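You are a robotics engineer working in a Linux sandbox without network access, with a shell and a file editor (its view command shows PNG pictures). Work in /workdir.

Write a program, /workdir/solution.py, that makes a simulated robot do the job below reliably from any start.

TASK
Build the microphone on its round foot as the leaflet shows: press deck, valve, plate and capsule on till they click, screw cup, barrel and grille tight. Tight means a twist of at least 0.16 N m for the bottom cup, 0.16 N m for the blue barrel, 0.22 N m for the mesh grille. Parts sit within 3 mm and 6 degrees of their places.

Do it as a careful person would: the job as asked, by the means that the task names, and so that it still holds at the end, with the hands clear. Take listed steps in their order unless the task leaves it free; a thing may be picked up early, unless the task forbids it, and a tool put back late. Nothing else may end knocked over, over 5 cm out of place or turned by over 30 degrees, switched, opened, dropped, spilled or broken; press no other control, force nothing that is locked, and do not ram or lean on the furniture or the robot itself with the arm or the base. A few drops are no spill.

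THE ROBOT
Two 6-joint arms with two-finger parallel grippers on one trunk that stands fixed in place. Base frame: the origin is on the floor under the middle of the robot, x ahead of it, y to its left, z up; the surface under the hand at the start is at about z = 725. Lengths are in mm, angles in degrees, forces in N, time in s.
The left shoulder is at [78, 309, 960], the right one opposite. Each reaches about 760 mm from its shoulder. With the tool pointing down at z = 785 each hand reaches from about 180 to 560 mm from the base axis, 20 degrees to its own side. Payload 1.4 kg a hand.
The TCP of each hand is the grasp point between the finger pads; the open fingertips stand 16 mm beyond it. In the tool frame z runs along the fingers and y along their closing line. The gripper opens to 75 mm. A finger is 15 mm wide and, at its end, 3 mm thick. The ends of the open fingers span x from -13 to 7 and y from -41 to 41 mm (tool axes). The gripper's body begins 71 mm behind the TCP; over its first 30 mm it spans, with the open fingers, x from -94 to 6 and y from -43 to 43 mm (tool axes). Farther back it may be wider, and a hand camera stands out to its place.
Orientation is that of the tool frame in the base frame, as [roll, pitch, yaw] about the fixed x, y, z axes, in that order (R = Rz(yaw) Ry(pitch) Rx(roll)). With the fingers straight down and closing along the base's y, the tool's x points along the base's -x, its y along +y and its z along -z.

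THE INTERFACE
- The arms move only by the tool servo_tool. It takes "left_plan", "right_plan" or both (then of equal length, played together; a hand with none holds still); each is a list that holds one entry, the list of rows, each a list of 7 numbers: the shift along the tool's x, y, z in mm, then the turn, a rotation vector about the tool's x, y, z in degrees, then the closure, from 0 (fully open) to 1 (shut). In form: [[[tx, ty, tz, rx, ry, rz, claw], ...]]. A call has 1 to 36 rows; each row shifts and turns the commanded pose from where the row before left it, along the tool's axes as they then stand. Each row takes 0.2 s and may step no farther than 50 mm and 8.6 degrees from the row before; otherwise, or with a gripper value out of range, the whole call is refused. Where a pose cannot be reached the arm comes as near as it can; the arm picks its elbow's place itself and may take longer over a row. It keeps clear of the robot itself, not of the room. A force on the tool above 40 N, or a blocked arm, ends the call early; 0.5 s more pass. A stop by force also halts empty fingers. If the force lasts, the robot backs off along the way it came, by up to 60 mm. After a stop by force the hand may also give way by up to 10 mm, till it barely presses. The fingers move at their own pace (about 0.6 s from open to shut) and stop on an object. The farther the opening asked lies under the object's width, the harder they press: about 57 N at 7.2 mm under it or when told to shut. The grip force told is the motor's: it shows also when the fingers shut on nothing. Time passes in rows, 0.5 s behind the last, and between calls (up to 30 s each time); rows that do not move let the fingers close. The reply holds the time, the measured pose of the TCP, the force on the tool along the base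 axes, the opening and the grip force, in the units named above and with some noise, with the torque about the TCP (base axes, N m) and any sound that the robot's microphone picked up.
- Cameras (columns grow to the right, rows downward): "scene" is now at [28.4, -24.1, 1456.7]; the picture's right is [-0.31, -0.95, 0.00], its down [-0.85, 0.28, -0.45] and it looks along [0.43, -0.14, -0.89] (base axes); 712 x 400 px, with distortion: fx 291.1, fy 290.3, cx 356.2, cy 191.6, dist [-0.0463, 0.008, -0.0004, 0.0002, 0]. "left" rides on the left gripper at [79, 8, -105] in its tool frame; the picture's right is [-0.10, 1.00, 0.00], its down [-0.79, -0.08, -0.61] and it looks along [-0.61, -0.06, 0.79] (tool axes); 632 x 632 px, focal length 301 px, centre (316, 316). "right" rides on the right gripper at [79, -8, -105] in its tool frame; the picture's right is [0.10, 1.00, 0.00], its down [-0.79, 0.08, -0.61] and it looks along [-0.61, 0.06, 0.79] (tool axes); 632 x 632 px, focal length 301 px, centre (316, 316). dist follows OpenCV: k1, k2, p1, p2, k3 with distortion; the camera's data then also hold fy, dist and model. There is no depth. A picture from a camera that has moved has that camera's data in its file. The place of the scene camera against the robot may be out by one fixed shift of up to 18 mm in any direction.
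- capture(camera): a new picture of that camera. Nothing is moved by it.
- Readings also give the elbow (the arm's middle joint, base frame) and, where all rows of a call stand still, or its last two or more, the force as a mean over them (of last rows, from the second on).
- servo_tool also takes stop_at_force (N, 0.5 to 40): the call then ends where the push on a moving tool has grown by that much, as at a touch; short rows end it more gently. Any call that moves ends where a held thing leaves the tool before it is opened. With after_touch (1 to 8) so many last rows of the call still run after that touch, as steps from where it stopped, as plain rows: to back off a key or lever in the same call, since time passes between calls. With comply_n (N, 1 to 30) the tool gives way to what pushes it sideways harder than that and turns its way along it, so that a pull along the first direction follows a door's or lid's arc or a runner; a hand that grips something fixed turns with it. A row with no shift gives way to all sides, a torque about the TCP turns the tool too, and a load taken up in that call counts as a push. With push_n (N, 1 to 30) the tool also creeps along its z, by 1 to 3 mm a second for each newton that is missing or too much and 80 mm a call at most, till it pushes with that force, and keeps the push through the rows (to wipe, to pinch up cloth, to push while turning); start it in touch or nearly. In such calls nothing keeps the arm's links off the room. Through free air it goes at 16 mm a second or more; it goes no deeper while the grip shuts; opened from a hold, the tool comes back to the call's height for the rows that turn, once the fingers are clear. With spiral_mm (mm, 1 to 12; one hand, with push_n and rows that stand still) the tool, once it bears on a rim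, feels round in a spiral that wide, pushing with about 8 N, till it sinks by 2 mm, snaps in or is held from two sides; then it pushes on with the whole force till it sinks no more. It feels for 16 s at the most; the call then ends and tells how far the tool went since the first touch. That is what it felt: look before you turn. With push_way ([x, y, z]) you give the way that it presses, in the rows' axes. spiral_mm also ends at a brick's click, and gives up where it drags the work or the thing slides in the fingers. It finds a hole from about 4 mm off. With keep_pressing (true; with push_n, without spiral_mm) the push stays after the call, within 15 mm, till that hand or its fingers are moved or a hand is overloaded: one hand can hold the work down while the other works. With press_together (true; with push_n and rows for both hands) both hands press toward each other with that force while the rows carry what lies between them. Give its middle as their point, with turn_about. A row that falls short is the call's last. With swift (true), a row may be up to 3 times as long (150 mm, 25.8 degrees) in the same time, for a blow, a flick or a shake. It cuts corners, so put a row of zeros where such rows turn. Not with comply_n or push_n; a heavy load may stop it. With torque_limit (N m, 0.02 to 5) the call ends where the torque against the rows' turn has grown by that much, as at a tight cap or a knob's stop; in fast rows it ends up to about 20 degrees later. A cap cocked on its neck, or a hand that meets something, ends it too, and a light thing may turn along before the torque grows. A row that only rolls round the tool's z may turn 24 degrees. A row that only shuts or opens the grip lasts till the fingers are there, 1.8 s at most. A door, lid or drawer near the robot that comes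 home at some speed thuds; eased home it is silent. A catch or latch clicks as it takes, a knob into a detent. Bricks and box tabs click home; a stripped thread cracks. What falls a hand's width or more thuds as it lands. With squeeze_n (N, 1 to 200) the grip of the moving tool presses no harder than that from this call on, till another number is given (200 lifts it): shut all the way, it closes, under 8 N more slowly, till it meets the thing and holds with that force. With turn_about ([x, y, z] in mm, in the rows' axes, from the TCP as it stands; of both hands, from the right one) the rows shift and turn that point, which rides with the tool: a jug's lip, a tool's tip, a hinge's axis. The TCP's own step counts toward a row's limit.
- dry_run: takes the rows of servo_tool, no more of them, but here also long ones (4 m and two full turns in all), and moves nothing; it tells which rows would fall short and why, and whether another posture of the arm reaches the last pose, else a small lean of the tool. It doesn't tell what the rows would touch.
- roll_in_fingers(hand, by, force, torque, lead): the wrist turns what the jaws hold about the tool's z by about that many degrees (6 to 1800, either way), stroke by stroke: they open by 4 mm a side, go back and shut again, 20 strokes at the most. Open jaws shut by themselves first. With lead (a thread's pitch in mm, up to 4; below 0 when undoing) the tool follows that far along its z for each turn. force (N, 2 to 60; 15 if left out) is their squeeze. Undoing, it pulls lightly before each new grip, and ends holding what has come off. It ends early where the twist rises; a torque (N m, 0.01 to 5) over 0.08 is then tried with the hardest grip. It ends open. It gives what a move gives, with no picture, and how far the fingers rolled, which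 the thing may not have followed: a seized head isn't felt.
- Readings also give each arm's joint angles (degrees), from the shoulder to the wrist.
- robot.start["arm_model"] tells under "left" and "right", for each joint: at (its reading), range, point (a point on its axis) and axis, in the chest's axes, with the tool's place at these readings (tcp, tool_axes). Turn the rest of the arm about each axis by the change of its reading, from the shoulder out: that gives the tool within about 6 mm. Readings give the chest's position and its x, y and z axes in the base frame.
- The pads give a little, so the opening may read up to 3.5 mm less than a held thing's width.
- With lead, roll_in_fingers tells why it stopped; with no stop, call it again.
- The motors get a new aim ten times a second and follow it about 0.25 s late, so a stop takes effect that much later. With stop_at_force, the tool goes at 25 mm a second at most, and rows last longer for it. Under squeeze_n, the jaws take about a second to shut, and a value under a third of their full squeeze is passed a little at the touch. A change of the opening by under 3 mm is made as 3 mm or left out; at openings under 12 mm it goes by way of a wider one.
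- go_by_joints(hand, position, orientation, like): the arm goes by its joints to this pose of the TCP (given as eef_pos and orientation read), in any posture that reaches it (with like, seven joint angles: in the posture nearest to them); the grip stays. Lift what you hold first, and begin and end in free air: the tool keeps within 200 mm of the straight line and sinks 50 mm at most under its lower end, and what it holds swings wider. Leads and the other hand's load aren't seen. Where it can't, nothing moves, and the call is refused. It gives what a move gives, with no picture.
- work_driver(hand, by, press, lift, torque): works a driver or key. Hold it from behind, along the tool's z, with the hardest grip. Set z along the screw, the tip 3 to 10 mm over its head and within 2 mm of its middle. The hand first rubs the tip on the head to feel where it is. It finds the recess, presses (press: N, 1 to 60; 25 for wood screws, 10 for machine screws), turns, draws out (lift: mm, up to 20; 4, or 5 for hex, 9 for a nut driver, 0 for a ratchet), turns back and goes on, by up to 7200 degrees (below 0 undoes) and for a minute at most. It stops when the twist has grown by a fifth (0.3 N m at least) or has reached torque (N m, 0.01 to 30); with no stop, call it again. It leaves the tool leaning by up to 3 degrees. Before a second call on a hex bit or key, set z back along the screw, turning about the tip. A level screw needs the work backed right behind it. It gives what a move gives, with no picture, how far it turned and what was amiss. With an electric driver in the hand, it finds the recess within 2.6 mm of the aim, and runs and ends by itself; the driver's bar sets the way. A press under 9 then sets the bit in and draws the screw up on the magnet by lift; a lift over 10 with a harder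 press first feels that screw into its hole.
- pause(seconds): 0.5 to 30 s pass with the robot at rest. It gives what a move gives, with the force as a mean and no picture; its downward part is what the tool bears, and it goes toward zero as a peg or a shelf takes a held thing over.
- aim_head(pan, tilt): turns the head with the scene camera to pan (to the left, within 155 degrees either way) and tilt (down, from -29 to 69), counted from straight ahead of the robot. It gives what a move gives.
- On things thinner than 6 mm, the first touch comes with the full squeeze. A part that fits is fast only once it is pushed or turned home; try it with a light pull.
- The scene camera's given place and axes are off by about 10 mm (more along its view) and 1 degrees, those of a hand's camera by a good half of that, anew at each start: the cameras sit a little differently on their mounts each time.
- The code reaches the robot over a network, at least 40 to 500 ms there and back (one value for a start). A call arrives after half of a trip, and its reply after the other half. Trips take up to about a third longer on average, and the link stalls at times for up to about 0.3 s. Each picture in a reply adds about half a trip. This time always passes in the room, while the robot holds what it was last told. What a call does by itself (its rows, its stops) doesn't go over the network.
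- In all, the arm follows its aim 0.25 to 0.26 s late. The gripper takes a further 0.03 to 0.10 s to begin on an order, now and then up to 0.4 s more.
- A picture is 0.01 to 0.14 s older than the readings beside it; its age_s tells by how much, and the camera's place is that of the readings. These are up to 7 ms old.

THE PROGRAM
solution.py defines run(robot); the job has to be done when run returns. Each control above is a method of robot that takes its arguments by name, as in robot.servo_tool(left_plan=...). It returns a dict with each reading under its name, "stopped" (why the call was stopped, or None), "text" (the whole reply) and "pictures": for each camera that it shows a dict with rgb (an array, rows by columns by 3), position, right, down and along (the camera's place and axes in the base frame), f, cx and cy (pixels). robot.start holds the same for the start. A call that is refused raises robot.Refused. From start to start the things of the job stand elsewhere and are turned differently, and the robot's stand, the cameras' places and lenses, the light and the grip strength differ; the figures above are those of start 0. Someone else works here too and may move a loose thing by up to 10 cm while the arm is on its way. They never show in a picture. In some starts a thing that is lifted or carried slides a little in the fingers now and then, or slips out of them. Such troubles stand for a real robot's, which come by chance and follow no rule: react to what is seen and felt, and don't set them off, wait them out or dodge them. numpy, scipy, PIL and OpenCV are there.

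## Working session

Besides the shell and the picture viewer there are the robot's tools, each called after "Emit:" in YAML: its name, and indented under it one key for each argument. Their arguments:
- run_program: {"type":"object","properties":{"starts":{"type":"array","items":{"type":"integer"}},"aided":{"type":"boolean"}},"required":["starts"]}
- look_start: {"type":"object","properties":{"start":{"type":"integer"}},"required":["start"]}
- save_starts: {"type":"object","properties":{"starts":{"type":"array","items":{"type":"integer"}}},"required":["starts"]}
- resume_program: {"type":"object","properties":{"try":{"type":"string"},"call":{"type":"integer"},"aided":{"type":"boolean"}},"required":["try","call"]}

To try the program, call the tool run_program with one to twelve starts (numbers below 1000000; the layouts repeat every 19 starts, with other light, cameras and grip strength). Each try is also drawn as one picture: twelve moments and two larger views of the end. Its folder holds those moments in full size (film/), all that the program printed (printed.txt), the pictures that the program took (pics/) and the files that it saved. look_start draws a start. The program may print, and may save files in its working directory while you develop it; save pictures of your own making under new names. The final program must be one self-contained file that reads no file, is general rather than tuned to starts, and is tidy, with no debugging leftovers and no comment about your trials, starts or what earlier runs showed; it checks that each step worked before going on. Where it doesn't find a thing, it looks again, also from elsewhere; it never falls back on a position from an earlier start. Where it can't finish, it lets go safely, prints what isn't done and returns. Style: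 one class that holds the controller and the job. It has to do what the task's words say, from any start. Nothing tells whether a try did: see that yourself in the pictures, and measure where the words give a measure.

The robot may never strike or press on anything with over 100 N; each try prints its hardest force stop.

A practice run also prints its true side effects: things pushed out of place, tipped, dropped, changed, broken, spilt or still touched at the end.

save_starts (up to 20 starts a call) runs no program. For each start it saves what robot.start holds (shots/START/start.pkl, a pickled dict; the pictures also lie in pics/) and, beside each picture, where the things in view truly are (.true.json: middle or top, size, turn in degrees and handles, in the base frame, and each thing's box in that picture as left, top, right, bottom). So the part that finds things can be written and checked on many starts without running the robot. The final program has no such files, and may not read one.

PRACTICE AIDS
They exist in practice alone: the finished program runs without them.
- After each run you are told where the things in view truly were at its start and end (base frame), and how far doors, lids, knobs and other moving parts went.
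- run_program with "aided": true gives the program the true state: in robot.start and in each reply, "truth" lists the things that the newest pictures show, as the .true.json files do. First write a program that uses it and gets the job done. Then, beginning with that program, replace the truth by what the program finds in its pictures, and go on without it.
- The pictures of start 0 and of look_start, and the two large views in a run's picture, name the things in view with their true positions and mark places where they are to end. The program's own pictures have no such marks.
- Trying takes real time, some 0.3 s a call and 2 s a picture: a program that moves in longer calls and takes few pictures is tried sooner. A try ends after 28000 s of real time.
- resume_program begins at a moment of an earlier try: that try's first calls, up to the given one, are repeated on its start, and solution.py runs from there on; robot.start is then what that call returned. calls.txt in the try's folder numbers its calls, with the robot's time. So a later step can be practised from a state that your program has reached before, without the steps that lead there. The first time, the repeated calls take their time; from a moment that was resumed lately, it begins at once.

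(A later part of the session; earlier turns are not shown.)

```bash
cd /workdir; cat src/m_est.py src/m_find.py
```

```text
class MicrophoneBuilder:
    """The controller of both arms, and the job."""

    def __init__(self, robot):
        self.robot = robot
        self.arms = {hand: Record(slot=30 * k, errors=np.zeros((5, 6)), q=np.zeros(6), motors=np.zeros(6), way=np.zeros(6),
                                  closure=0.0, held=None, load=0.0, load_point=(0, 0, 0), in_step=False,
                                  blue=np.float32([110, 140, 160]))
                     for k, hand in enumerate(HANDS)}
        self.fitted, self.fallen, self.fast, self.pins = [], set(), False, 0
        self.random = np.random.default_rng(0)
        self.start_filter()
        self.read(robot.start)
        for arm in self.arms.values():
            arm.aim = arm.motors

    # ------------------------------------------------------------ where the arms and things truly are

    def start_filter(self):
        """Each arm's errors: its base, joint zeros, joint sag, camera mount and what changes with the posture.

        Together they leave the TCP near its reading over the table; the left arm fixes the base frame."""
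        sigmas = []
        for free in (0.001, 1):
            sigmas += [25, 25, 15, *(RAD * np.array([0.7, 0.7, free])), 0.6 * free, 0.7, 0.9, 2.8, 2.3, 2.3,
                       0.001, 0.05, 0.1, 0.3, 0.3, 0.3, 5, 5, 8, *[0.65 * RAD] * 3, *np.sqrt(DRIFT.diagonal())]
        self.things, self.cov = {}, np.diag(np.square(sigmas))
        for hand, sigma in zip(HANDS, ([0.5, 0.5, 3.5], [4.5, 7, 3.5])):
            T = tool_pose(hand, (400, SHOULDERS[hand][1] / 2, 785))
            rows = (adjoint(inv(frame(p=T[:3, 3]))) @ self.tool_rows(hand, inverse(hand, T)))[:3]
            self.correct(rows, np.diag(np.power(sigma, -2.0)), np.zeros(3))

    def read(self, reply):
        self.reply = reply
        self.listen(reply)
        for hand, arm in self.arms.items():
            T = frame(Rotation.from_euler("xyz", reply[hand + "_orientation"], degrees=True).as_matrix(),
                      reply[hand + "_eef_pos"])
            motors = inverse(hand, T, reach=np.inf)
            self.fade_drift(hand, np.exp(-np.abs(motors - arm.motors).max() / 15))
            arm.motors, arm.q = motors, arm.q.clip(motors - BACKLASH, motors + BACKLASH)
            arm.width, arm.force = reply[hand + "_gripper_width"], np.array(reply[hand + "_force"])

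    def listen(self, reply):
        """Notes the snap of a part that clicks home, and the pop of one that comes off again."""
        heard = reply.get("heard", "")
        self.fast = (self.fast or "snap" in heard or "click" in heard) and heard.rfind("pop") <= heard.rfind("snap")

    def fade_drift(self, hand, kept):
        arm = self.arms[hand]
        k = slice(arm.slot + 24, arm.slot + 30)
        arm.errors[4] *= kept
        self.cov[k] *= kept
        self.cov[:, k] *= kept
        self.cov[k, k] += (1 - kept ** 2) * DRIFT

    def base(self, hand):
        return frame(p=SHOULDERS[hand]) @ nudge(self.arms[hand].errors[0]) @ frame(p=-SHOULDERS[hand])

    def bent(self, hand, q):
        """By how much the links stand off the joint readings."""
        arm = self.arms[hand]
        levers = sag_levers(hand, q)
        if arm.load:
            levers = levers + joint_torques(hand, q, arm.load_point, -UP * arm.load) / 1000
        return arm.errors[1] + (SAG + arm.errors[2]) * levers + 0.12 * np.tanh(levers / 0.14) * [0, 0, 0, 1, 1, 1]

    def tool(self, hand, q=None):
        q = self.arms[hand].q if q is None else q
        return self.base(hand) @ forward(hand, q + self.bent(hand, q)) @ nudge(self.arms[hand].errors[4])

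    def joints_for(self, hand, T):
        """The joint readings at which the tool truly has the pose T."""
        errors = self.arms[hand].errors
        q = inverse(hand, inv(self.base(hand)) @ T @ inv(nudge(errors[4])))
        return q - self.bent(hand, q - errors[1])

    def pose(self, name):
        if name in HANDS:
            return self.tool(name)
        thing = self.things[name]
        return self.pose(thing.holder) @ thing.pose if thing.holder else thing.pose

    def middle(self, name):
        return apply(self.pose(name), self.things[name].middle)

    def camera(self, view):
        return self.tool(view.hand, view.q[view.hand]) @ MOUNTS[view.hand] @ nudge(self.arms[view.hand].errors[3])

    def tool_rows(self, hand, q):
        """How the tool's true pose depends on the filter's state."""
        rows, k = np.zeros((6, len(self.cov))), self.arms[hand].slot
        joints = twists(hand, q + self.bent(hand, q)).T * RAD
        rows[:, k:k + 18] = np.hstack([adjoint(frame(p=SHOULDERS[hand])), joints, joints * sag_levers(hand, q)])
        rows[:, k + 24:k + 30] = adjoint(self.tool(hand, q))
        return rows

    def pose_rows(self, name, q):
        """How the pose of a thing or hand depends on the filter's state."""
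        if name in HANDS:
            return self.tool_rows(name, q[name])
        thing = self.things[name]
        rows = self.pose_rows(thing.holder, q) if thing.holder else np.zeros((6, len(self.cov)))
        rows[:, thing.slot:thing.slot + 6] += adjoint(self.pose(name))
        return rows

    def set_thing(self, name, pose, covariance, holder=None):
        """Starts the estimate of a thing afresh, in the frame of what holds it: a hand, the foot or nothing."""
        if name not in self.things:
            self.things[name] = Record(slot=len(self.cov), **vars(model_of(name)))
            self.cov = np.pad(self.cov, (0, 6))
        thing = self.things[name]
        thing.pose, thing.holder, thing.lost = pose, holder, False
        self.cov[thing.slot:thing.slot + 6] = self.cov[:, thing.slot:thing.slot + 6] = 0
        self.add_doubt(name, covariance)

    def add_doubt(self, name, covariance):
        k = slice(self.things[name].slot, self.things[name].slot + 6)
        counts = np.array([1, 1, 1, 1, 1, name not in ROUND])
        self.cov[k, k] += covariance * np.outer(counts, counts)

    def correct(self, rows, information, pull):
        """A Kalman update, in information form, from a measurement of the rows."""
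        shared = self.cov @ rows.T
        gain = shared @ np.linalg.inv(np.eye(len(rows)) + information @ rows @ shared)
        self.cov -= gain @ information @ shared.T
        self.cov = (self.cov + self.cov.T) / 2
        self.shift_state(gain @ pull)
        return gain @ pull

    def shift_state(self, step):
        for arm in self.arms.values():
            arm.errors += step[arm.slot:arm.slot + 30].reshape(5, 6)
        for thing in self.things.values():
            thing.pose = thing.pose @ nudge(step[thing.slot:thing.slot + 6])

    # ------------------------------------------------------------ looking

    def view_of(self, hand, picture):
        view = make_view(picture["rgb"], picture["f"], np.array([picture["cx"], picture["cy"]]) - 0.5)
        view.hand, view.q = hand, {h: arm.q for h, arm in self.arms.items()}
        view.grippers = {h: gripper(arm.width) for h, arm in self.arms.items()}
        return view

    def photograph(self, hand):
        reply = self.robot.capture(camera=hand)
        self.listen(reply)
        return self.view_of(hand, reply["pictures"][hand])

    def blockers(self, view, name):
        """All that may stand in front of a thing, with poses in the camera's frame."""
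        back = inv(self.camera(view))
        return ([(view.grippers[h], back @ self.tool(h, view.q[h])) for h in HANDS if h != name]
                + [(t.shape, back @ self.pose(n)) for n, t in self.things.items()
                   if n not in (name, "board") and not t.lost])

    def as_seen(self, view, name):
        """A thing's pose in the camera's frame, and how that depends on the filter's state."""
        camera, k = self.camera(view), self.arms[view.hand].slot
        rows = self.pose_rows(name, view.q) - self.pose_rows(view.hand, view.q)
        rows[:, k + 18:k + 24] -= adjoint(camera)
        pose = self.tool(name, view.q[name]) if name in HANDS else self.pose(name)
        return inv(camera) @ pose, adjoint(inv(pose)) @ rows

    def compare(self, view, name, doubt=0):
        """Matches a thing, or the camera's own fingers, near its estimate; None if too little is in view."""
        seen, rows = self.as_seen(view, name)
        shape = view.grippers[name] if name in HANDS else self.things[name].shape
        blockers = self.blockers(view, name)
        points = visible_edges(view, shape, seen, blockers)[0]
        if len(points) < 20:
            return None
        floor = model_doubt(seen, points)
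        prior = rows @ self.cov @ rows.T + floor + doubt
        fit = match(view, shape, seen, prior, blockers)
        return fit and Record(rows=rows, floor=floor, prior=prior, **vars(fit))

    def observe(self, view, name, least=0.3):
        """Learns from a thing's match if that is good, and tells whether it is."""
        fit = self.compare(view, name)
        if not fit or fit.score < (0.6 if name in HANDS else least) or fit.surprise > 25:
            return False
        soften = np.linalg.inv(np.eye(6) + fit.information @ fit.floor)
        self.correct(fit.rows, soften @ fit.information, soften @ (fit.information + np.linalg.inv(fit.prior)) @ fit.x)
        view.found[name] = fit.score
        return True

    def find_fingers(self, views):
        """The first measure of a camera's place on its hand; it is least sure along the view."""
        hand, tries = views[0].hand, []
        mount = self.arms[hand].errors[3]
        for view in views:
            for mount[2] in (-18, -9, 0, 9, 18):
                tries.append((self.compare(view, hand).score, mount[2], view))
        _, mount[2], view = max(tries, key=lambda entry: entry[0])
        self.observe(view, hand)

    def revisit(self, view):
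        """Makes an earlier picture usable: what changes with the posture is unknown for it."""
        self.fade_drift(view.hand, 0)
        return view

    def pixels_of(self, view, points):
        """The pixel indices of points given in the base frame, and whether the camera sees them past its own hand."""
        back = inv(self.camera(view))
        seen, own = apply(back, points), back @ self.tool(view.hand, view.q[view.hand])
        free = in_picture(view, seen)
        free[free] = ~hidden(view.grippers[view.hand], apply(inv(own), seen[free]), inv(own)[:3, 3])
        return pixel_indices(view, project(view, seen)), free

    def rim_offsets(self, view, reach):
        """How far out the blue ends at points of the board's rim, and how that depends on the filter's state."""
        points, directions = SHAPES["board"][0].edges[::4, :3], SHAPES["board"][0].edges[::4, 3:6]
        outward = np.cross(directions, UP)
        outward *= np.sign((outward * points).sum(1))[:, None]
        probes = points[:, None] + np.linspace(-reach, reach, 24)[:, None] * outward[:, None]
        pixels, free = self.pixels_of(view, apply(self.pose("board"), probes))
        offsets = (2 * view.blue[pixels].mean(1) - 1) * reach
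        seen, rows = self.as_seen(view, "board")
        slopes = pixel_slopes(view, seen, points, edge_normals(apply(seen, points), directions @ seen[:3, :3].T))
        gain = (slopes[:, :3] * outward).sum(1)
        k = free.all(1) & (np.abs(gain) > 0.4)
        return offsets[k], slopes[k] / gain[k, None] @ rows

    def find_board(self, views):
        """Finds the blue board, whose rim gives the first calibration of both arms."""
        grid = np.stack(np.meshgrid(np.arange(200, 850, 5), np.arange(-550, 500, 5), TABLE_Z, indexing="ij"), -1)[:, :, 0]
        votes = np.zeros(grid.shape[:2])
        for view in views:
            self.observe(view, view.hand)
            blue = cv2.blur(blueness(view.rgb), (3, 3))
            view.blue = (blue / np.median(np.r_[blue[blue > 0.03], 0.2]) * 4 - 0.5).clip(0, 1)
            pixels, free = self.pixels_of(view, grid)
            votes += (2 * view.blue[pixels] - 1) * free
        fits = cv2.blur(np.tanh(votes), (136, 60), borderType=cv2.BORDER_CONSTANT)
        if fits.max() < 0.4:
            return False
        self.set_thing("board", frame(p=grid.reshape(-1, 3)[fits.argmax()]), spread([15, 15, 0], [0, 0, 1.5]))
        prior, step = self.cov, np.zeros(len(self.cov))
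        for reach in np.repeat([45, 25, 14, 8, 5], 3):
            offsets, rows = map(np.concatenate, zip(*(self.rim_offsets(view, reach) for view in views)))
            weighted = rows.T * (1 - (offsets / reach) ** 2) ** 2 / ((0.3 * reach) ** 2 + offsets ** 2)
            self.shift_state(-step)
            self.cov = prior.copy()
            step = self.correct(np.eye(len(step)), weighted @ rows, weighted @ (offsets + rows @ step))
        return True

    def cover(self, view, shape, pose):
        """Leaves what a shape covers in a view out of searches."""
        seen = inv(self.camera(view)) @ pose
        for body in shape:
            points = apply(seen, body_points(body))
            pixels = project(view, points[points[:, 2] > 10]).clip(-3000, 3000).astype(np.int32)
            if len(pixels) > 2 and not body.clear:
                cv2.fillConvexPoly(view.open, cv2.convexHull(pixels), 0)
                cv2.polylines(view.open, [cv2.convexHull(pixels)], True, 0, 3)

    def prepare(self, view, name):
        """Marks the pixels that may show a thing: they have its colours and show nothing known."""
        view.open = np.pad(np.ones((2 * view.centre - 9).astype(int)[::-1], np.uint8), 5)
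        for hand in HANDS:
            self.cover(view, view.grippers[hand], self.tool(hand, view.q[hand]))
        for other, thing in self.things.items():
            if other not in (name, "board") and thing.holder != name and not thing.lost:
                self.cover(view, thing.shape, self.pose(other))
        rim = apply(inv(self.camera(view)) @ self.pose("board"), SHAPES["board"][0].edges[:, :3] + [[[0, 0, 0]], [[0, 0, -12]]])
        for u, v in project(view, rim[in_picture(view, rim)]).astype(int).tolist():
            cv2.circle(view.open, (u, v), 4, 0, -1)
        pixels, free = self.pixels_of(view, apply(self.pose("board"), np.mgrid[-140:141:20, -330:331:20, 12:13].T))
        arm = self.arms[view.hand]
        if free.sum() > 40:
            arm.blue = np.median(view.rgb[pixels][free], 0).astype(np.float32) + 10
        view.odds = mesh_odds(view) if name == "grille" else colour_odds(view, LOOKS[name][0], arm.blue)

    def at_rest(self, name, states):
        """Resting poses from x, y, heading, tilt, roll and the tip over the board's edge; and which are near that edge."""
        thing, board = model_of(name), self.pose("board")
        x, y, yaw, tilt, roll, tip = states.T
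        local = apply(inv(board), np.c_[x, y, 0 * x])[:, :2]
        beyond = np.abs(local) - [150, 340]
        outward = heading(np.sign(local) * (beyond == beyond.max(1)[:, None])) + heading(board[:3, 0])
        at_edge = np.abs(beyond.max(1)) < thing.radius
        R = (turn("z", outward) @ turn("y", tip.clip(0, 50) * at_edge) @ turn("z", yaw - outward)
             @ turn("x", tilt) @ turn("z", roll * (tilt == 90) * (name == "deck")))
        poses = frame(R, np.c_[x, y, 0 * x] - R @ thing.middle)
        hull = apply(inv(board) @ poses, thing.hull)
        floor = 12 * (1 - (np.abs(hull[..., :2]) - [150, 340]).max(-1) / 2).clip(0, 1)
        return rise((floor - hull[..., 2]).max(1)) @ poses, at_edge

    def likeliest(self, name, views, spots):
        """The resting pose near the spots that fits the views best, found by rounds of random tries."""
        random, thing = self.random, model_of(name)
        tilts = LOOKS[name][1] + LOOKS[name][2] * (name in self.fallen)
        for view in views:
            self.prepare(view, name)
        backs = [inv(self.camera(view)) for view in views]
        evidence, count, window = -1, 0.3, (int(0.6 * thing.radius) + 30 * (name == "ring") + 5,) * 2
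        for view, back in zip(views, backs):
            pixels = pixel_indices(view, project(view, apply(back, spots)))
            evidence += np.log(cv2.blur(view.odds * view.open, window)[pixels] + 0.02) * view.open[pixels]
            count += view.open[pixels]
        odds, n = np.exp(2.5 * evidence / count), 6000
        states = np.c_[spots[random.choice(len(spots), n, p=odds / odds.sum()), :2] + random.normal(0, 5, (n, 2)),
                       random.uniform(0, 360, n), random.choice(tilts, n), random.uniform(0, 360, n),
                       random.uniform(-45, 45, n)]
        for stage, size in enumerate((5, 3, 2, 1.5, 1, 0.7, 0)):
            poses, at_edge = self.at_rest(name, states)
            edges, edge_weight, colour, colour_weight = sum(
                template_scores(view, name, back @ poses, 2.5 if stage < 3 else 1) for view, back in zip(views, backs))
            scores = edges / (edge_weight + 0.3) + 0.25 * colour / (colour_weight + 0.3) - 0.015 * at_edge * (states[:, 5] > 0)
            order = np.argsort(-scores)
            if not size:
                pose = poses[order[0]]
                firm = pose[2, 2] > 0.999 and not at_edge[order[0]] and name not in ("valve", "card")
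                doubt = ([2.5, 2.5, 0.4], [0.5, 0.5, 4]) if firm else ([3, 3, 2], 5)
                return Record(pose=pose, doubt=level_spread(pose, thing.middle, *doubt), score=scores[order[0]])
            kinds = np.unique(np.round(states[order, :4] / [14, 14, 90, 30]), axis=0, return_index=True)[1]
            best = states[order[np.sort(kinds)[:100 // 2 ** stage + 3]]]
            tries = random.normal(0, size, (1200 // len(best), *best.shape)) * ([1, 1, 0, 0, 0, 0] + np.array([0, 0, 70, 0, 70, 70]) / thing.radius)
            states = np.r_[best, (best + tries).reshape(-1, 6)]

    def spots(self, around=(0, 0), reach=np.inf):
        """Points over the board and the table in front of it."""
        x, y = self.pose("board")[:2, 3]
        spots = np.mgrid[196:x + 140:6, y - 375:y + 376:6, TABLE_Z + 23:TABLE_Z + 24].reshape(3, -1).T
        distances = length(spots[:, :2] - around[:2])
        return spots[distances < reach + distances.min()]

    def find(self, name, views):
        """Searches the views for a thing; True if the best guess is good enough."""
        found = self.likeliest(name, views, self.spots())
        if name in self.fitted:
            found.pose[:3, :3] = self.pose(name)[:3, :3]
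        self.set_thing(name, found.pose, found.doubt)
        self.last_score = found.score
        near = sorted(views, key=lambda view: length(self.middle(name) - self.camera(view)[:3, 3]))[:6]
        seen = any([self.observe(self.revisit(view), name) for view in near])
        self.things[name].lost = found.score < (0.15 if seen else 0.25)
        return not self.things[name].lost

    def reconsider(self, view, name):
        """Takes up a pose near by that fits a close view clearly better than the estimate; True if there is one."""
        thing, back, old = self.things[name], inv(self.camera(view)), self.pose(name)
        rival = self.likeliest(name, [view], self.spots(self.middle(name), 125))
        fit = match(view, thing.shape, back @ rival.pose, rival.doubt, self.blockers(view, name))
        self.rival = rival.score, fit and fit.score
        if not fit or rival.score < 0.15 or fit.score < view.found.get(name, 0.23) + 0.07:
            return False
        self.set_thing(name, rival.pose @ nudge(fit.x), rival.doubt)
        self.observe(view, name)
        self.pins = 0
        return length(apply(self.pose(name) - old, thing.middle)) > 8 or lean(self.pose(name)[:3, 2], old[:3, 2]) > 12

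    def check_pins(self, view):
        """Turns the estimate of a lying valve end for end if its pins show at the other end; True if so."""
        thing = self.things["valve"]
        self.pins += pin_evidence(view, inv(self.camera(view)) @ self.pose("valve")) * (thing.pose[2, 2] < 0.7)
        if self.pins >= 0:
            return False
        self.pins, pose = -self.pins, thing.pose @ frame(turn("x", 180), (0, 0, 45.6))
        self.set_thing("valve", pose, level_spread(pose, thing.middle, 2, 3))
        self.observe(view, "valve")
        return True
```

```bash
cd /workdir; cat src/d_vision.py src/e_search.py; cat dev/tail.py; cat dev/build.py; cat /tmp/j_all.py /tmp/j_mix.py
```

```text
# ---------------------------------------------------------------- matching models to pictures

def gradients(rgb):
    smooth = cv2.GaussianBlur(rgb.astype(np.float32), (0, 0), 0.7)
    return cv2.Scharr(smooth, -1, 1, 0, scale=1 / 32), cv2.Scharr(smooth, -1, 0, 1, scale=1 / 32)


def make_view(rgb, focal, centre):
    grain = np.percentile(length(gradients(rgb)[0][::5, ::5]), 30)
    return Record(rgb=rgb, focal=focal, centre=centre, floor=max(3, 4 * grain) ** 2, maps={}, found={})


def blueness(rgb):
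    red, _, blue = np.moveaxis(rgb.astype(np.float32), -1, 0)
    return (blue - red) / (blue + red + 30)


def project(view, points):
    return view.centre + view.focal * points[..., :2] / np.maximum(points[..., 2:], 1)


def in_picture(view, points):
    return (points[..., 2] > 30) & (np.abs(project(view, points) - view.centre) < view.centre - 5).all(-1)


def edge_normals(points, directions):
    along = unit(directions[..., :2] * points[..., 2:] - points[..., :2] * directions[..., 2:])
    return along[..., ::-1] * [-1, 1]


def edge_maps(view, blur=0):
    """For each of eight directions, how much more edge there is at a pixel than around it, in hundredths."""
    if blur not in view.maps:
        if blur:
            maps = [cv2.GaussianBlur(np.float32(m), (0, 0), blur) * np.hypot(1, blur / 1.6) for m in edge_maps(view)]
        else:
            gx, gy = gradients(view.rgb)
            xx, xy, yy = (np.einsum("ijk,ijk->ij", a, b) for a, b in ((gx, gx), (gx, gy), (gy, gy)))
            maps = []
            for angle in np.arange(8) * np.pi / 8:
                c, s = np.float32(np.cos(angle)), np.float32(np.sin(angle))
                across = c * c * xx + 2 * c * s * xy + s * s * yy
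                strength = 100 * across / (across + np.float32(1.5 * view.floor) + 6 * (xx + yy - across))
                maps.append(cv2.GaussianBlur(strength, (0, 0), 1.2) - cv2.blur(strength, (17, 17)))
        view.maps[blur] = np.array([m.round().astype(np.int8) for m in maps])
    return view.maps[blur]


def pixel_indices(view, pixels):
    return tuple(np.moveaxis(np.clip(pixels + 0.5, 0, 2 * view.centre).astype(int), -1, 0)[::-1])


def map_scores(view, pixels, normals, blur=0):
    ways = np.round(heading(normals) / 22.5).astype(int) % 8
    return edge_maps(view, blur)[(ways, *pixel_indices(view, pixels))] / np.float32(100)


def edge_marks(shading, floor, pixels, normals, reach):
    """The offsets and strengths of the clearest picture edges along each normal."""
    offsets = np.arange(-reach, reach + 0.1, 0.5)
    at = (pixels[:, None] + offsets[:, None] * normals[:, None]).astype(np.float32)
    gx, gy = (cv2.remap(g, at, None, cv2.INTER_CUBIC) for g in shading)
    nx, ny = normals[:, None, :1], normals[:, None, 1:]
    across, along = length(gx * nx + gy * ny).astype(np.float32), length(gy * nx - gx * ny)[:, 1:-1]
    before, peak, after = across[:, :-2], across[:, 1:-1], across[:, 2:]
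    strength = peak ** 2 / (peak ** 2 + floor + 4 * along ** 2) * ((peak >= before) & (peak > after))
    strength *= np.sqrt(peak / (cv2.dilate(across, np.ones((1, 13), np.uint8))[:, 1:-1] + 1e-6))
    offsets = offsets[1:-1] + (0.25 * (before - after) / np.minimum(before - 2 * peak + after, -1e-6)).clip(-1, 1)
    best = np.argsort(-strength, 1)[:, :4]
    return np.take_along_axis(offsets, best, 1), np.take_along_axis(strength, best, 1)


def visible_edges(view, shape, pose, blockers):
    """The outline of a shape at a pose in the camera's frame, less what the blockers hide."""
    points, directions, weights = outline(shape, inv(pose)[:3, 3])
    k = np.flatnonzero(in_picture(view, apply(pose, points)))
    for other, other_pose in blockers:
        back = inv(other_pose)
        k = k[~hidden(other, apply(back @ pose, points[k]), back[:3, 3], 0.7)]
    return points[k], directions[k], weights[k]


def pixel_slopes(view, pose, points, normals):
    """How far the points' pixels move along the normals for a small motion of their shape."""
    seen = apply(pose, points)
    slopes = view.focal / seen[:, 2:] * np.c_[normals, -(normals * seen[:, :2]).sum(1) / seen[:, 2]] @ pose[:3, :3]
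    return np.c_[slopes, np.cross(points, slopes)]


def coarse_shift(view, pose, prior, points, directions, weights):
    """The likeliest motion of a shape that shifts and scales its whole outline onto the picture's edges."""
    k, middle = slice(None, None, len(points) // 120 + 1), points.mean(0)
    seen, centre = apply(pose, points[k]), apply(pose, middle)
    normals, pixels = edge_normals(seen, directions[k] @ pose[:3, :3].T), project(view, seen)
    spokes = pixels - project(view, centre)
    extent = length(spokes).mean()
    nearer = -pose[2, :3] * extent / centre[2]
    slopes = np.vstack([pixel_slopes(view, pose, np.tile(middle, (2, 1)), np.eye(2)), np.r_[nearer, np.cross(middle, nearer)]])
    doubt = slopes @ prior @ slopes.T + np.diag([1, 1, 0.1])
    u, v, w = np.minimum(3.5 * np.sqrt(doubt.diagonal()), (45, 45, 12)).astype(int)
    shifts = np.mgrid[-u:u + 1, -v:v + 1, -(w // 2) * 2:w + 1:2].reshape(3, -1).T
    oddness = (shifts @ np.linalg.inv(doubt) * shifts).sum(1)
    shifts, oddness = shifts[oddness < 16], oddness[oddness < 16]
    scores = map_scores(view, pixels + shifts[:, None, :2] + shifts[:, None, 2:] * spokes / extent, normals)
    best = (scores @ weights[k] / weights[k].sum() - 0.004 * oddness).argmax()
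    return prior @ slopes.T @ np.linalg.solve(doubt, shifts[best])


def match(view, shape, pose, prior, blockers=(), blurs=(2.5, 1.5, 1.0, 0.8)):
    """Fits a shape near a pose in the camera's frame; None if too little of it is in view."""
    points, directions, weights = visible_edges(view, shape, pose, blockers)
    if weights.sum() < 15:
        return None
    x, firmness = coarse_shift(view, pose, prior, points, directions, weights), np.linalg.inv(prior)
    shading = gradients(view.rgb)
    for stage, blur in enumerate(blurs):
        moved = pose @ nudge(x)
        if stage % 2 == 0:
            points, directions, weights = visible_edges(view, shape, moved, blockers)
            if weights.sum() < 15:
                return None
        seen = apply(moved, points)
        normals = edge_normals(seen, directions @ moved[:3, :3].T)
        offsets, strengths = edge_marks(shading, view.floor, project(view, seen), normals, int(2.5 * blur + 2))
        slopes, start = pixel_slopes(view, moved, points, normals), x
        trust = weights * np.minimum(1, 80 / seen[:, 2]) / (0.5 * blur) ** 2
        for _ in range(4):
            misses = offsets - (slopes @ (x - start))[:, None]
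            pulls = strengths * np.exp(-0.5 * (misses / blur) ** 2)
            share = trust / (pulls.sum(1) + 0.12)
            information = slopes.T * (share * pulls.sum(1)) @ slopes
            x = x + np.linalg.solve(information + firmness, slopes.T @ (share * (pulls * misses).sum(1)) - firmness @ x)
    return Record(x=x, information=information, score=pulls.max(1) @ weights / weights.sum(),
                  size=weights.sum(), surprise=x @ firmness @ x)


def model_doubt(pose, points):
    """The covariance that flaws of the model and the lens leave in a fit of these points."""
    middle, eye = points.mean(0), inv(pose)[:3, 3]
    distance, extent = length(eye - middle), np.sqrt(points.var(0).sum())
    flaw = 0.1 + distance / 2000
    to_shape = adjoint(frame(swing(UP, eye - middle), middle))
    return to_shape @ spread(flaw * np.array([1, 1, distance / extent]), 1.5 * flaw / extent / RAD) @ to_shape.T


def level_spread(pose, middle, shift, angle):
    """A covariance given along the base axes about a point of a thing, in the thing's own frame."""
    to_shape = adjoint(frame(pose[:3, :3].T, middle))
    return to_shape @ spread(shift, angle) @ to_shape.T



# ---------------------------------------------------------------- searching pictures for things

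# Colours against the board's blue: means and deviations of log red/green, log blue/green and log brightness.
COLOURS = {"board": ((0.02, -0.02, -0.1), (0.04, 0.04, 0.4)), "table": ((0.42, -0.47, 0.1), (0.045, 0.08, 0.45)),
           "black": ((0.29, -0.19, -0.95), (0.04, 0.05, 0.35)), "grey": ((0.3, -0.26, -0.1), (0.04, 0.06, 0.45)),
           "blue": ((0.11, -0.09, -0.45), (0.05, 0.04, 0.25)), "yellow": ((0.54, -1.3, 0.15), (0.07, 0.17, 0.3)),
           "red": ((1.1, -0.1, -1.0), (0.35, 0.1, 0.45)), "green": ((-0.3, -0.52, -0.55), (0.18, 0.12, 0.35)),
           "copper": ((0.68, -0.68, -0.4), (0.08, 0.11, 0.4)), "gold": ((0.5, -0.98, -0.2), (0.07, 0.2, 0.5)),
           "brown": ((0.55, -0.38, -1.1), (0.08, 0.06, 0.4)), "glass": ((0.22, -0.16, -0.65), (0.07, 0.06, 0.35))}

# The things in the order of the search: their colours, and how far from upright they rest, unless they fall and if so.
LOOKS = {"foot": (["black"], [0], []), "ring": (["red"], [0], []), "windscreen": (["yellow"], [0], [90, 180]),
         "card": (["green"], [0], [84, 96]), "transformer": (["copper"], [0], [90, 180]),
         "capsule": (["gold"], [98], [0]), "barrel": (["blue"], [0, 90, 90, 90], [180]),
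         "plate": (["black"], [0], [155]), "rack": (["grey"], [0], []), "cup": (["grey"], [0], [90, 180]),
         "deck": (["grey", "brown"], [0], [90, 160]), "grille": ([], [0, 90, 90, 90], [180]),
         "valve": (["glass"], [0, 90, 90], []), "stand": (["grey"], [0], [])}


def colour_odds(view, colours, blue):
    """How likely each pixel is to show one of the colours and not the board, which has that blue, or the table."""
    hues = cv2.transform(np.log((cv2.blur(view.rgb, (3, 3)) + np.float32(10)) / blue),
                         np.float32([[1, -1, 0], [0, -1, 1], [0, 1, 0]]))

    def density(colour):
        mean, deviation = np.float32(COLOURS[colour])
        off = cv2.transform(hues, np.c_[np.diag(1 / deviation), -mean / deviation])
        return np.exp(-0.5 * np.einsum("ijk,ijk->ij", off, off)) / np.sqrt(deviation.prod())
    own = sum(map(density, colours))
    return own / (own + density("board") + density("table") + 2)


def mesh_odds(view):
    """How likely each pixel is to show wire mesh, which has corners all over."""
    corners = cv2.cornerMinEigenVal(np.log(view.rgb.mean(2, dtype=np.float32) + 30), 5)
    corners = cv2.morphologyEx(corners, cv2.MORPH_OPEN, np.ones((11, 11), np.uint8))
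    return corners ** 2 / (corners ** 2 + 0.006 ** 2)


def pin_evidence(view, pose):
    """Above zero if the valve's pins, fine lines along its axis, show at the end where the pose has them."""
    along, across = np.mgrid[0.5:45.3:0.25, -9:9.1:0.25, 0:1][:2]
    points = along * UP + across * unit(np.cross(UP, inv(pose)[:3, 3]))
    strip = np.log(cv2.remap(view.rgb, project(view, apply(pose, points)).astype(np.float32), None, cv2.INTER_CUBIC).mean(2) + 20)

    def lines(fine, coarse):
        detail = cv2.GaussianBlur(strip, (0, 0), fine[0], sigmaY=fine[1]) - cv2.GaussianBlur(strip, (0, 0), coarse[0], sigmaY=coarse[1])
        return np.log(np.abs(detail)[:, 16:-16].mean(1) + 0.005)
    profile = lines((1, 2), (3, 2)) - 0.7 * lines((2, 1), (2, 3))
    return (profile - profile[::-1])[13:48].mean()


@lru_cache(maxsize=None)
def templates(name):
    """A thing's outline, its directions and points within it, for every 10 degrees of slope and 15 of heading."""
    thing, table = model_of(name), np.zeros((19, 24, 3, 48, 3), np.float32)
    shares = (np.arange(48) + 0.5) / 48
    screen = np.random.default_rng(0).uniform(-1, 1, (600, 3)) * [thing.radius, thing.radius, 0]
    for i, j in np.ndindex(table.shape[:2]):
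        if j and name in ROUND:
            table[i, j] = table[i, 0] @ turn("z", 15 * j).T
            continue
        R = turn("z", 15 * j) @ turn("y", 10 * i + 0.5)
        eye, inside = thing.middle + 280 * R[:, 2], thing.middle + screen @ R.T
        points, directions, weights = outline(thing.shape, eye)
        k = np.searchsorted(np.cumsum(weights), shares * weights.sum())
        inside = np.r_[inside[hidden(thing.shape, inside + 0.3 * (inside - eye), eye)], [thing.middle]]
        table[i, j] = points[k], directions[k], np.resize(inside, (48, 3))
    return table


def template_scores(view, name, poses, blur):
    """Sums of the edge strength and the colour that a thing meets at many poses, each with its weight."""
    totals = np.zeros((4, len(poses)))
    centres = apply(poses, model_of(name).middle)
    k = np.flatnonzero(in_picture(view, centres) & (length(centres) < 500))
    poses, eyes = poses[k].astype(np.float32), -(centres[k, None] @ poses[k, :3, :3])[:, 0]
    rows = templates(name)[np.round(lean(eyes) / 10).astype(int), np.round(heading(eyes) / 15).astype(int) % 24]
    points = apply(poses, rows[:, 0])
    normals = edge_normals(points, rows[:, 1] @ np.swapaxes(poses[:, :3, :3], 1, 2))
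    pixels = project(view, points)
    edge, face = pixel_indices(view, pixels), pixel_indices(view, project(view, apply(poses, rows[:, 2, ::2])))
    strengths = map_scores(view, pixels, normals, blur) * view.open[edge]
    sums = strengths, view.open[edge], view.odds[face] * view.open[face], view.open[face]
    totals[:, k] = [values.mean(1) * np.minimum(1, (280 / length(eyes)) ** 3) for values in sums]
    return totals


# ================================================================ development only
import pickle, time, zlib, base64, traceback
np.set_printoptions(precision=2, suppress=True, linewidth=220)
STD = {'stopped', 'text', 'time', 'chest position', 'chest axes', 'head pan, tilt', 'truth', 'pictures', 'taken', 'stops so far'}
FULL={'foot':'round microphone foot','cup':'bottom cup','transformer':'copper transformer','deck':'valve deck','valve':'slim glass valve','barrel':'blue barrel','plate':'capsule plate','capsule':'gold capsule','ring':'red trim ring','grille':'mesh grille','windscreen':'yellow windscreen','card':'green circuit card','board':'microphone parts board'}
HEIGHT=dict(foot=49,cup=28,transformer=22,deck=30,valve=42,barrel=108,plate=23,capsule=40,ring=9,grille=66,windscreen=54,card=60,board=24)
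STATE = None
MAXTROUBLE = 2
MAXTIME = 1750


class Rec:
    def __init__(s, r):
        s.r = r; s.start = r.start; s.Refused = r.Refused; s.log = [('start', {}, r.start, None)]
        s.truth = {t['name']: t for t in r.start.get('truth', [])}; s.b = None; s.base = 0; s.notes = []; s.marks = {}; s.t = r.start.get('time', 0)
    def n(s): return s.base + len(s.log) - 1
    def __getattr__(s, n):
        def f(**k):
            if s.t > MAXTIME: raise TimeoutError
            st = s.b.dump(n == 'capture') if s.b else None
            o = getattr(s.r, n)(**k); s.log.append((n, k, dict(o, pictures={c: {a: b for a, b in p.items() if a != 'rgb'} for c, p in o.get('pictures', {}).items()}), st)); s.t = o.get('time', s.t)
            for t in o.get('truth', []): s.truth[t['name']] = t
            ex = {a: b for a, b in o.items() if a not in STD and not a.startswith(('left_', 'right_')) and 'joints allow' not in a}
            if ex or o['stopped']: print('   !', s.n(), n, o.get('time'), ex or o['stopped'])
            return o
        return f
    def save(s):
        pickle.dump(s.log, open('log.pkl', 'wb')); pickle.dump(s.marks, open('marks.pkl', 'wb'))


class Dev(MicrophoneBuilder):
    def dump(s, full=True):
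        import copy
        d = dict(arms={h: dict(vars(a)) for h, a in s.arms.items()})
        if full:
            d.update(cov=s.cov, things={n: dict({k: v for k, v in vars(t).items() if k not in ('shape', 'skin', 'hull', 'middle', 'radius', 'height')}) for n, t in s.things.items()},
                     rest={k: v for k, v in vars(s).items() if k not in ('robot', 'arms', 'things', 'cov', 'reply', 'views')})
        return copy.deepcopy(d)
    def load(s, d):
        for h, a in d['arms'].items(): vars(s.arms[h]).update(a)
        s.cov = d['cov'].copy(); s.things = {n: Record(**t, **vars(model_of(n))) for n, t in d['things'].items()}; vars(s).update(d['rest'])
    def mark(s, tag):
        r = s.robot; r.marks[tag] = dict(s.dump(), call=r.n(), reply={k: v for k, v in s.reply.items() if k not in ('pictures', 'arm_model')}, truth=dict(r.truth))
        print(f'== {tag} call {r.n()} t {r.t}'); s.last_mark = tag
    def true_pose(s, n):
        t = s.robot.truth[FULL[n]]
        R = turn('z', t['yaw'] + (90 if n == 'board' else 0)) @ turn('x', t['tilt'])
        if n == 'barrel' and t['tilt'] > 60: R = turn('z', t['yaw']) @ turn('y', 90)
        return frame(R, t['centre']) @ rise(-HEIGHT[n] / 2)
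    def init_from_truth(s, views):
        off = s.things['board'].pose @ inv(s.true_pose('board'))
        print('board', gap(s.true_pose('board'), s.things['board'].pose)[:3])
        for n in PARTS:
            if FULL[n] not in s.robot.truth: print('NO TRUTH', n); continue
            T = off @ s.true_pose(n)
            s.set_thing(n, T, level_spread(T, UP * HEIGHT[n] / 2, [3, 3, .7], [.5, .5, 3] if T[2, 2] > .99 else 3))
        for v in views:
            s.revisit(v)
            for n in PARTS:
                if n in s.things and length(s.middle(n) - s.camera(v)[:3, 3]) < 380: MicrophoneBuilder.observe(s, v, n, .4)
        for h in HANDS: s.fade_drift(h, 0)
    def tr(s, *names):
        for n in names:
            t = s.robot.truth.get(FULL[n])
            if t: print('   truth', n, t['centre'], 'yaw', t['yaw'], 'tilt', t['tilt'], t['foot_top_z'], {k: v for k, v in t.items() if k not in ('name', 'centre', 'yaw', 'tilt', 'foot_top_z', 'size', 'box')}, '| est', apply(s.pose(n), UP * HEIGHT[n] / 2), 'tilt %.1f' % lean(s.pose(n)[:3, 2]))
    def rel(s, n, tag=''):
        X = inv(s.seat(n)) @ s.pose(n); h = s.things[n].holder
        print('   rel', tag, n, X[:3, 3], 'tilt', X[:2, 2] / RAD, 't', s.robot.t, *(['F', s.arms[h].force, s.reply[h + '_torque'], 'w', s.arms[h].width] if h in HANDS else []))
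    def compare(s, view, name, *a):
        view.last = MicrophoneBuilder.compare(s, view, name, *a); return view.last
    def observe(s, view, name, *a, **k):
        X0 = inv(s.camera(view)) @ s.pose(name) if name not in HANDS else None
        r = MicrophoneBuilder.observe(s, view, name, *a, **k)
        if view.last is not None and hasattr(view, 'notes'):
            d = length(apply(inv(s.camera(view)) @ s.pose(name) - X0, s.things[name].middle)) if X0 is not None else 0
            view.notes.append(f"{name[:5]} {view.last.score:.2f}/{view.last.surprise:.0f}/{d:.1f}{'' if r else '!'}")
        return r
    def mind_slide(s, view, name):
        p = s.things[name].pose; MicrophoneBuilder.mind_slide(s, view, name); d = gap(p, s.things[name].pose)
        if np.abs(d).max() > 1e-6: print('   SLIDE', name, apply(s.things[name].pose - p, s.things[name].middle), d[3:] / RAD)
    def photograph(s, hand):
        v = MicrophoneBuilder.photograph(s, hand); v.notes = s.robot.notes = []; return v
    def look(s, hand, *names, **k):
        r = MicrophoneBuilder.look(s, hand, *names, **k)
        print('   look', s.robot.n(), hand[0], ' '.join(s.robot.notes)); return r
    def find(s, name, views):
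        r = MicrophoneBuilder.find(s, name, views); t = s.robot.truth.get(FULL.get(name))
        s.finds = getattr(s, 'finds', []) + [f"{name[:4]}{s.last_score * 100:.0f}{'' if r else '!'}" + (lambda e: f" E{e:.0f}" if e > 9 else '')(length(apply(s.true_pose('board') @ inv(s.pose('board')), s.middle(name)) - t['centre']) if t and FULL['board'] in s.robot.truth else 0)]
        if name == 'stand' or len(views) < 12: print('   found', ' '.join(s.finds)); s.finds = []
        return r
    def reconsider(s, view, name):
        p, f = s.pose(name), view.found.get(name, 0); r = MicrophoneBuilder.reconsider(s, view, name)
        if r or not f or (s.rival[1] or 0) > f + .07: print('   reconsider', name, r, 'was %.2f' % f, 'rival', np.array(s.rival, float), 'shift', apply(s.pose(name) - p, s.things[name].middle), 'turn %.0f' % lean(p[:3, 2], s.pose(name)[:3, 2]))
        return r
    def check_pins(s, view): r = MicrophoneBuilder.check_pins(s, view); print('   pins %.2f' % s.pins, r); return r
    def settle(s, hand, T, within, point=np.zeros(3), tries=6, dipping=False):
        n = s.robot.n(); m0 = s.corrections(hand, T, point, dipping)[1]; r = MicrophoneBuilder.settle(s, hand, T, within, point, tries, dipping)
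        print(f'   settle {hand[0]} {s.robot.n() - n} calls miss {m0:.2f} -> {s.corrections(hand, T, point, dipping)[1]:.2f}', apply(T - s.tool(hand), point), 't', s.robot.t); return r
    def held(s, tag, hand):
        if s.arms[hand].held in PARTS and s.arms[hand].held != 'foot' and 'foot' in s.fitted: s.rel(s.arms[hand].held, tag)
    def dip(s, hand, *a): r = MicrophoneBuilder.dip(s, hand, *a); s.held('dipped', hand); return r
    def wiggle(s, hand): s.held('pre-wiggle', hand); MicrophoneBuilder.wiggle(s, hand); s.held('wiggled', hand)
    def enter(s, name, rim): MicrophoneBuilder.enter(s, name, rim); s.rel(name, 'entered'); s.mark(name + '_in')
    def lean_on(s, hand, f, *a):
        r = MicrophoneBuilder.lean_on(s, hand, f, *a)
        if f > 5: s.held(f'lean {f}', hand)
        return r
    def stroke_done(s, name, turned):
        a = s.arms[s.things[name].holder]; s.rel(name, f'stroke {turned:.0f} lag {(a.aim - a.motors)[5]:.1f}')
        if s.reply['stopped']: s.tr(name, 'foot')
    def twist_done(s, hand, roll):
        a = s.arms[hand]; T = s.robot.truth; f, p = T[FULL['foot']], T[FULL[a.held]]
        print(f'   twist {roll} J6 {a.motors[5]:.1f} lag {(a.aim - a.motors)[5]:.1f} F', a.force, s.reply[hand + '_torque'], 'foot', f['yaw'], f['centre'][:2], 'rel', (p['yaw'] - f['yaw']) % 360)
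    def bring(s, name): s.tr(name); s.mark(name + '_held'); MicrophoneBuilder.bring(s, name)
    def confirm(s, name): s.mark(name + '_left'); MicrophoneBuilder.confirm(s, name); s.mark(name + '_done')
    def place_foot(s, name): print('site', s.site); MicrophoneBuilder.place_foot(s, name); s.tr('foot'); s.mark('foot')
    def survey(s): MicrophoneBuilder.survey(s); s.mark('surveyed')
    def recover(s):
        e = __import__('sys').exc_info(); print('TROUBLE', s.robot.n(), repr(e[1]), ' < '.join(f'{f.name}:{f.lineno}' for f in traceback.extract_tb(e[2])[::-1][:4])); s.mark(f'trouble{s.robot.n()}')
        s.troubles = getattr(s, 'troubles', 0) + 1
        if s.troubles > MAXTROUBLE: raise KeyError('too many troubles')
        MicrophoneBuilder.recover(s)
    def resume(s):
        if 'foot' not in s.fitted:
            for n in s.choose_site(): s.persist(s.put_aside, n)
            s.persist(s.place_foot, 'foot')
        for n in PARTS:
            if n not in s.fitted: s.persist(s.mount, n)
        s.withdraw(); print('> built', s.robot.t)
    def release(s, name): MicrophoneBuilder.release(s, name); s.rel(name, 'left'); s.tr(name, 'foot')
    def grip(s, hand, *a, **k):
        r = MicrophoneBuilder.grip(s, hand, *a, **k); print('   grip', hand[0], a, r, s.reply[hand + '_gripper_force'], 't', s.robot.t); return r
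    def plan(s, name, *a, **k):
        t = time.process_time(); p, to = MicrophoneBuilder.plan(s, name, *a, **k); X = s.pose(name) @ p.grasp
        print(f'   plan {name} {time.process_time() - t:.1f}s {p.hand} rank {p.kind[1]:.0f} slant {p.slant:.0f} steep {lean(-X[:3, 2]):.0f} open {p.opening:.0f} cost {p.cost:.0f}',
              'fit' if to is None else f'-> {"up" if to[2, 2] > .9 else "LIE"} {to[0, 3]:.0f},{to[1, 3]:.0f}')
        return p, to
    def watch(s, hand, target, *a, **k):
        t = time.process_time(); r = MicrophoneBuilder.watch(s, hand, target, *a, **k); ray = target - apply(s.tool(hand), MOUNTS[hand][:3, 3])
        print(f'   watch {hand} {r} {time.process_time() - t:.1f}s dist {length(ray):.0f} slope {lean(ray) - 90:.0f} bearing {heading(ray):.0f} q', s.arms[hand].q); return r


LINES, real, LOUD, LIMIT = [], print, ('CRASH', 'TROUBLE', '>'), 700
def run(robot):
    global print
    out = open('full.txt', 'w', buffering=1)
    def print(*a, **k): LINES.append(' '.join(map(str, a))); out.write(LINES[-1] + '\n')
    robot = Rec(robot)
    try:
        if STATE:
            d = pickle.loads(zlib.decompress(base64.b64decode(STATE)))
            robot.start = dict(d['reply']); robot.base = d['call']; robot.truth = dict(d['truth']); robot.t = d['reply']['time']
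        b = Dev(robot)
        if STATE: b.load(d)
        robot.b = b
        job(b)
    except Exception:
        print('CRASH', ' < '.join(f'{f.name}:{f.lineno}' for f in traceback.extract_tb(__import__('sys').exc_info()[2])[::-1]), repr(__import__('sys').exc_info()[1]))
    finally:
        print('> last mark', list(robot.marks)[-1:], robot.t, 'MB', __import__('resource').getrusage(0).ru_maxrss // 1024, 'cpu', round(time.process_time())); robot.save(); print = real; out.close()
        print('\n'.join(l[:(200 if l.startswith('CRASH') else 85)] for l in LINES if l.startswith(LOUD))[-LIMIT:])

"""build.py final | build.py JOBFILE [RUN MARK]"""
import sys,glob,pickle,zlib,base64
src=''.join(open(f).read() for f in sorted(glob.glob('/workdir/src/[a-y]_*.py')))
if sys.argv[1]=='final': src+=open('/workdir/src/z_run.py').read()
else:
    tail=open('/workdir/dev/tail.py').read()
    if len(sys.argv)>2:
        d=pickle.load(open(glob.glob(f'/workdir/runs/{sys.argv[2]}*/marks.pkl')[0],'rb'))[sys.argv[3]]
        tail=tail.replace('STATE = None','STATE = '+repr(base64.b64encode(zlib.compress(pickle.dumps(d))).decode())); print('resume at call',d['call'])
    src+=tail+open(sys.argv[1]).read()
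open('/workdir/solution.py','w').write(src); compile(src,'solution.py','exec'); print('built',src.count('\n'),'lines')
def job(b):
    if not STATE: b.survey()
    b.resume()
def job(b):
    import os, re
    no = int(re.findall(r'\d+', os.getcwd())[-1]) if re.findall(r'\d+', os.getcwd()) else 0
    print('> cwd', os.getcwd()[-30:])
    skip = ('transformer', 'deck', 'valve', 'card') if no in (59, 66, 70, 73) else ()
    if not STATE: b.survey()
    if 'foot' not in b.fitted:
        for n in b.choose_site(): b.persist(b.put_aside, n)
        b.persist(b.place_foot, 'foot')
    for n in PARTS:
        if n not in b.fitted and n not in skip and PARTS[n].on in b.fitted:
            b.troubles = 0
            try: b.persist(b.mount, n)
            except (KeyError, RuntimeError) as e:
                print('> SKIP', n, repr(e)); b.fast = False
                with suppress(Exception): MicrophoneBuilder.recover(b)
    b.withdraw(); print('> missing', [n for n in PARTS if n not in b.fitted and n not in skip])
```

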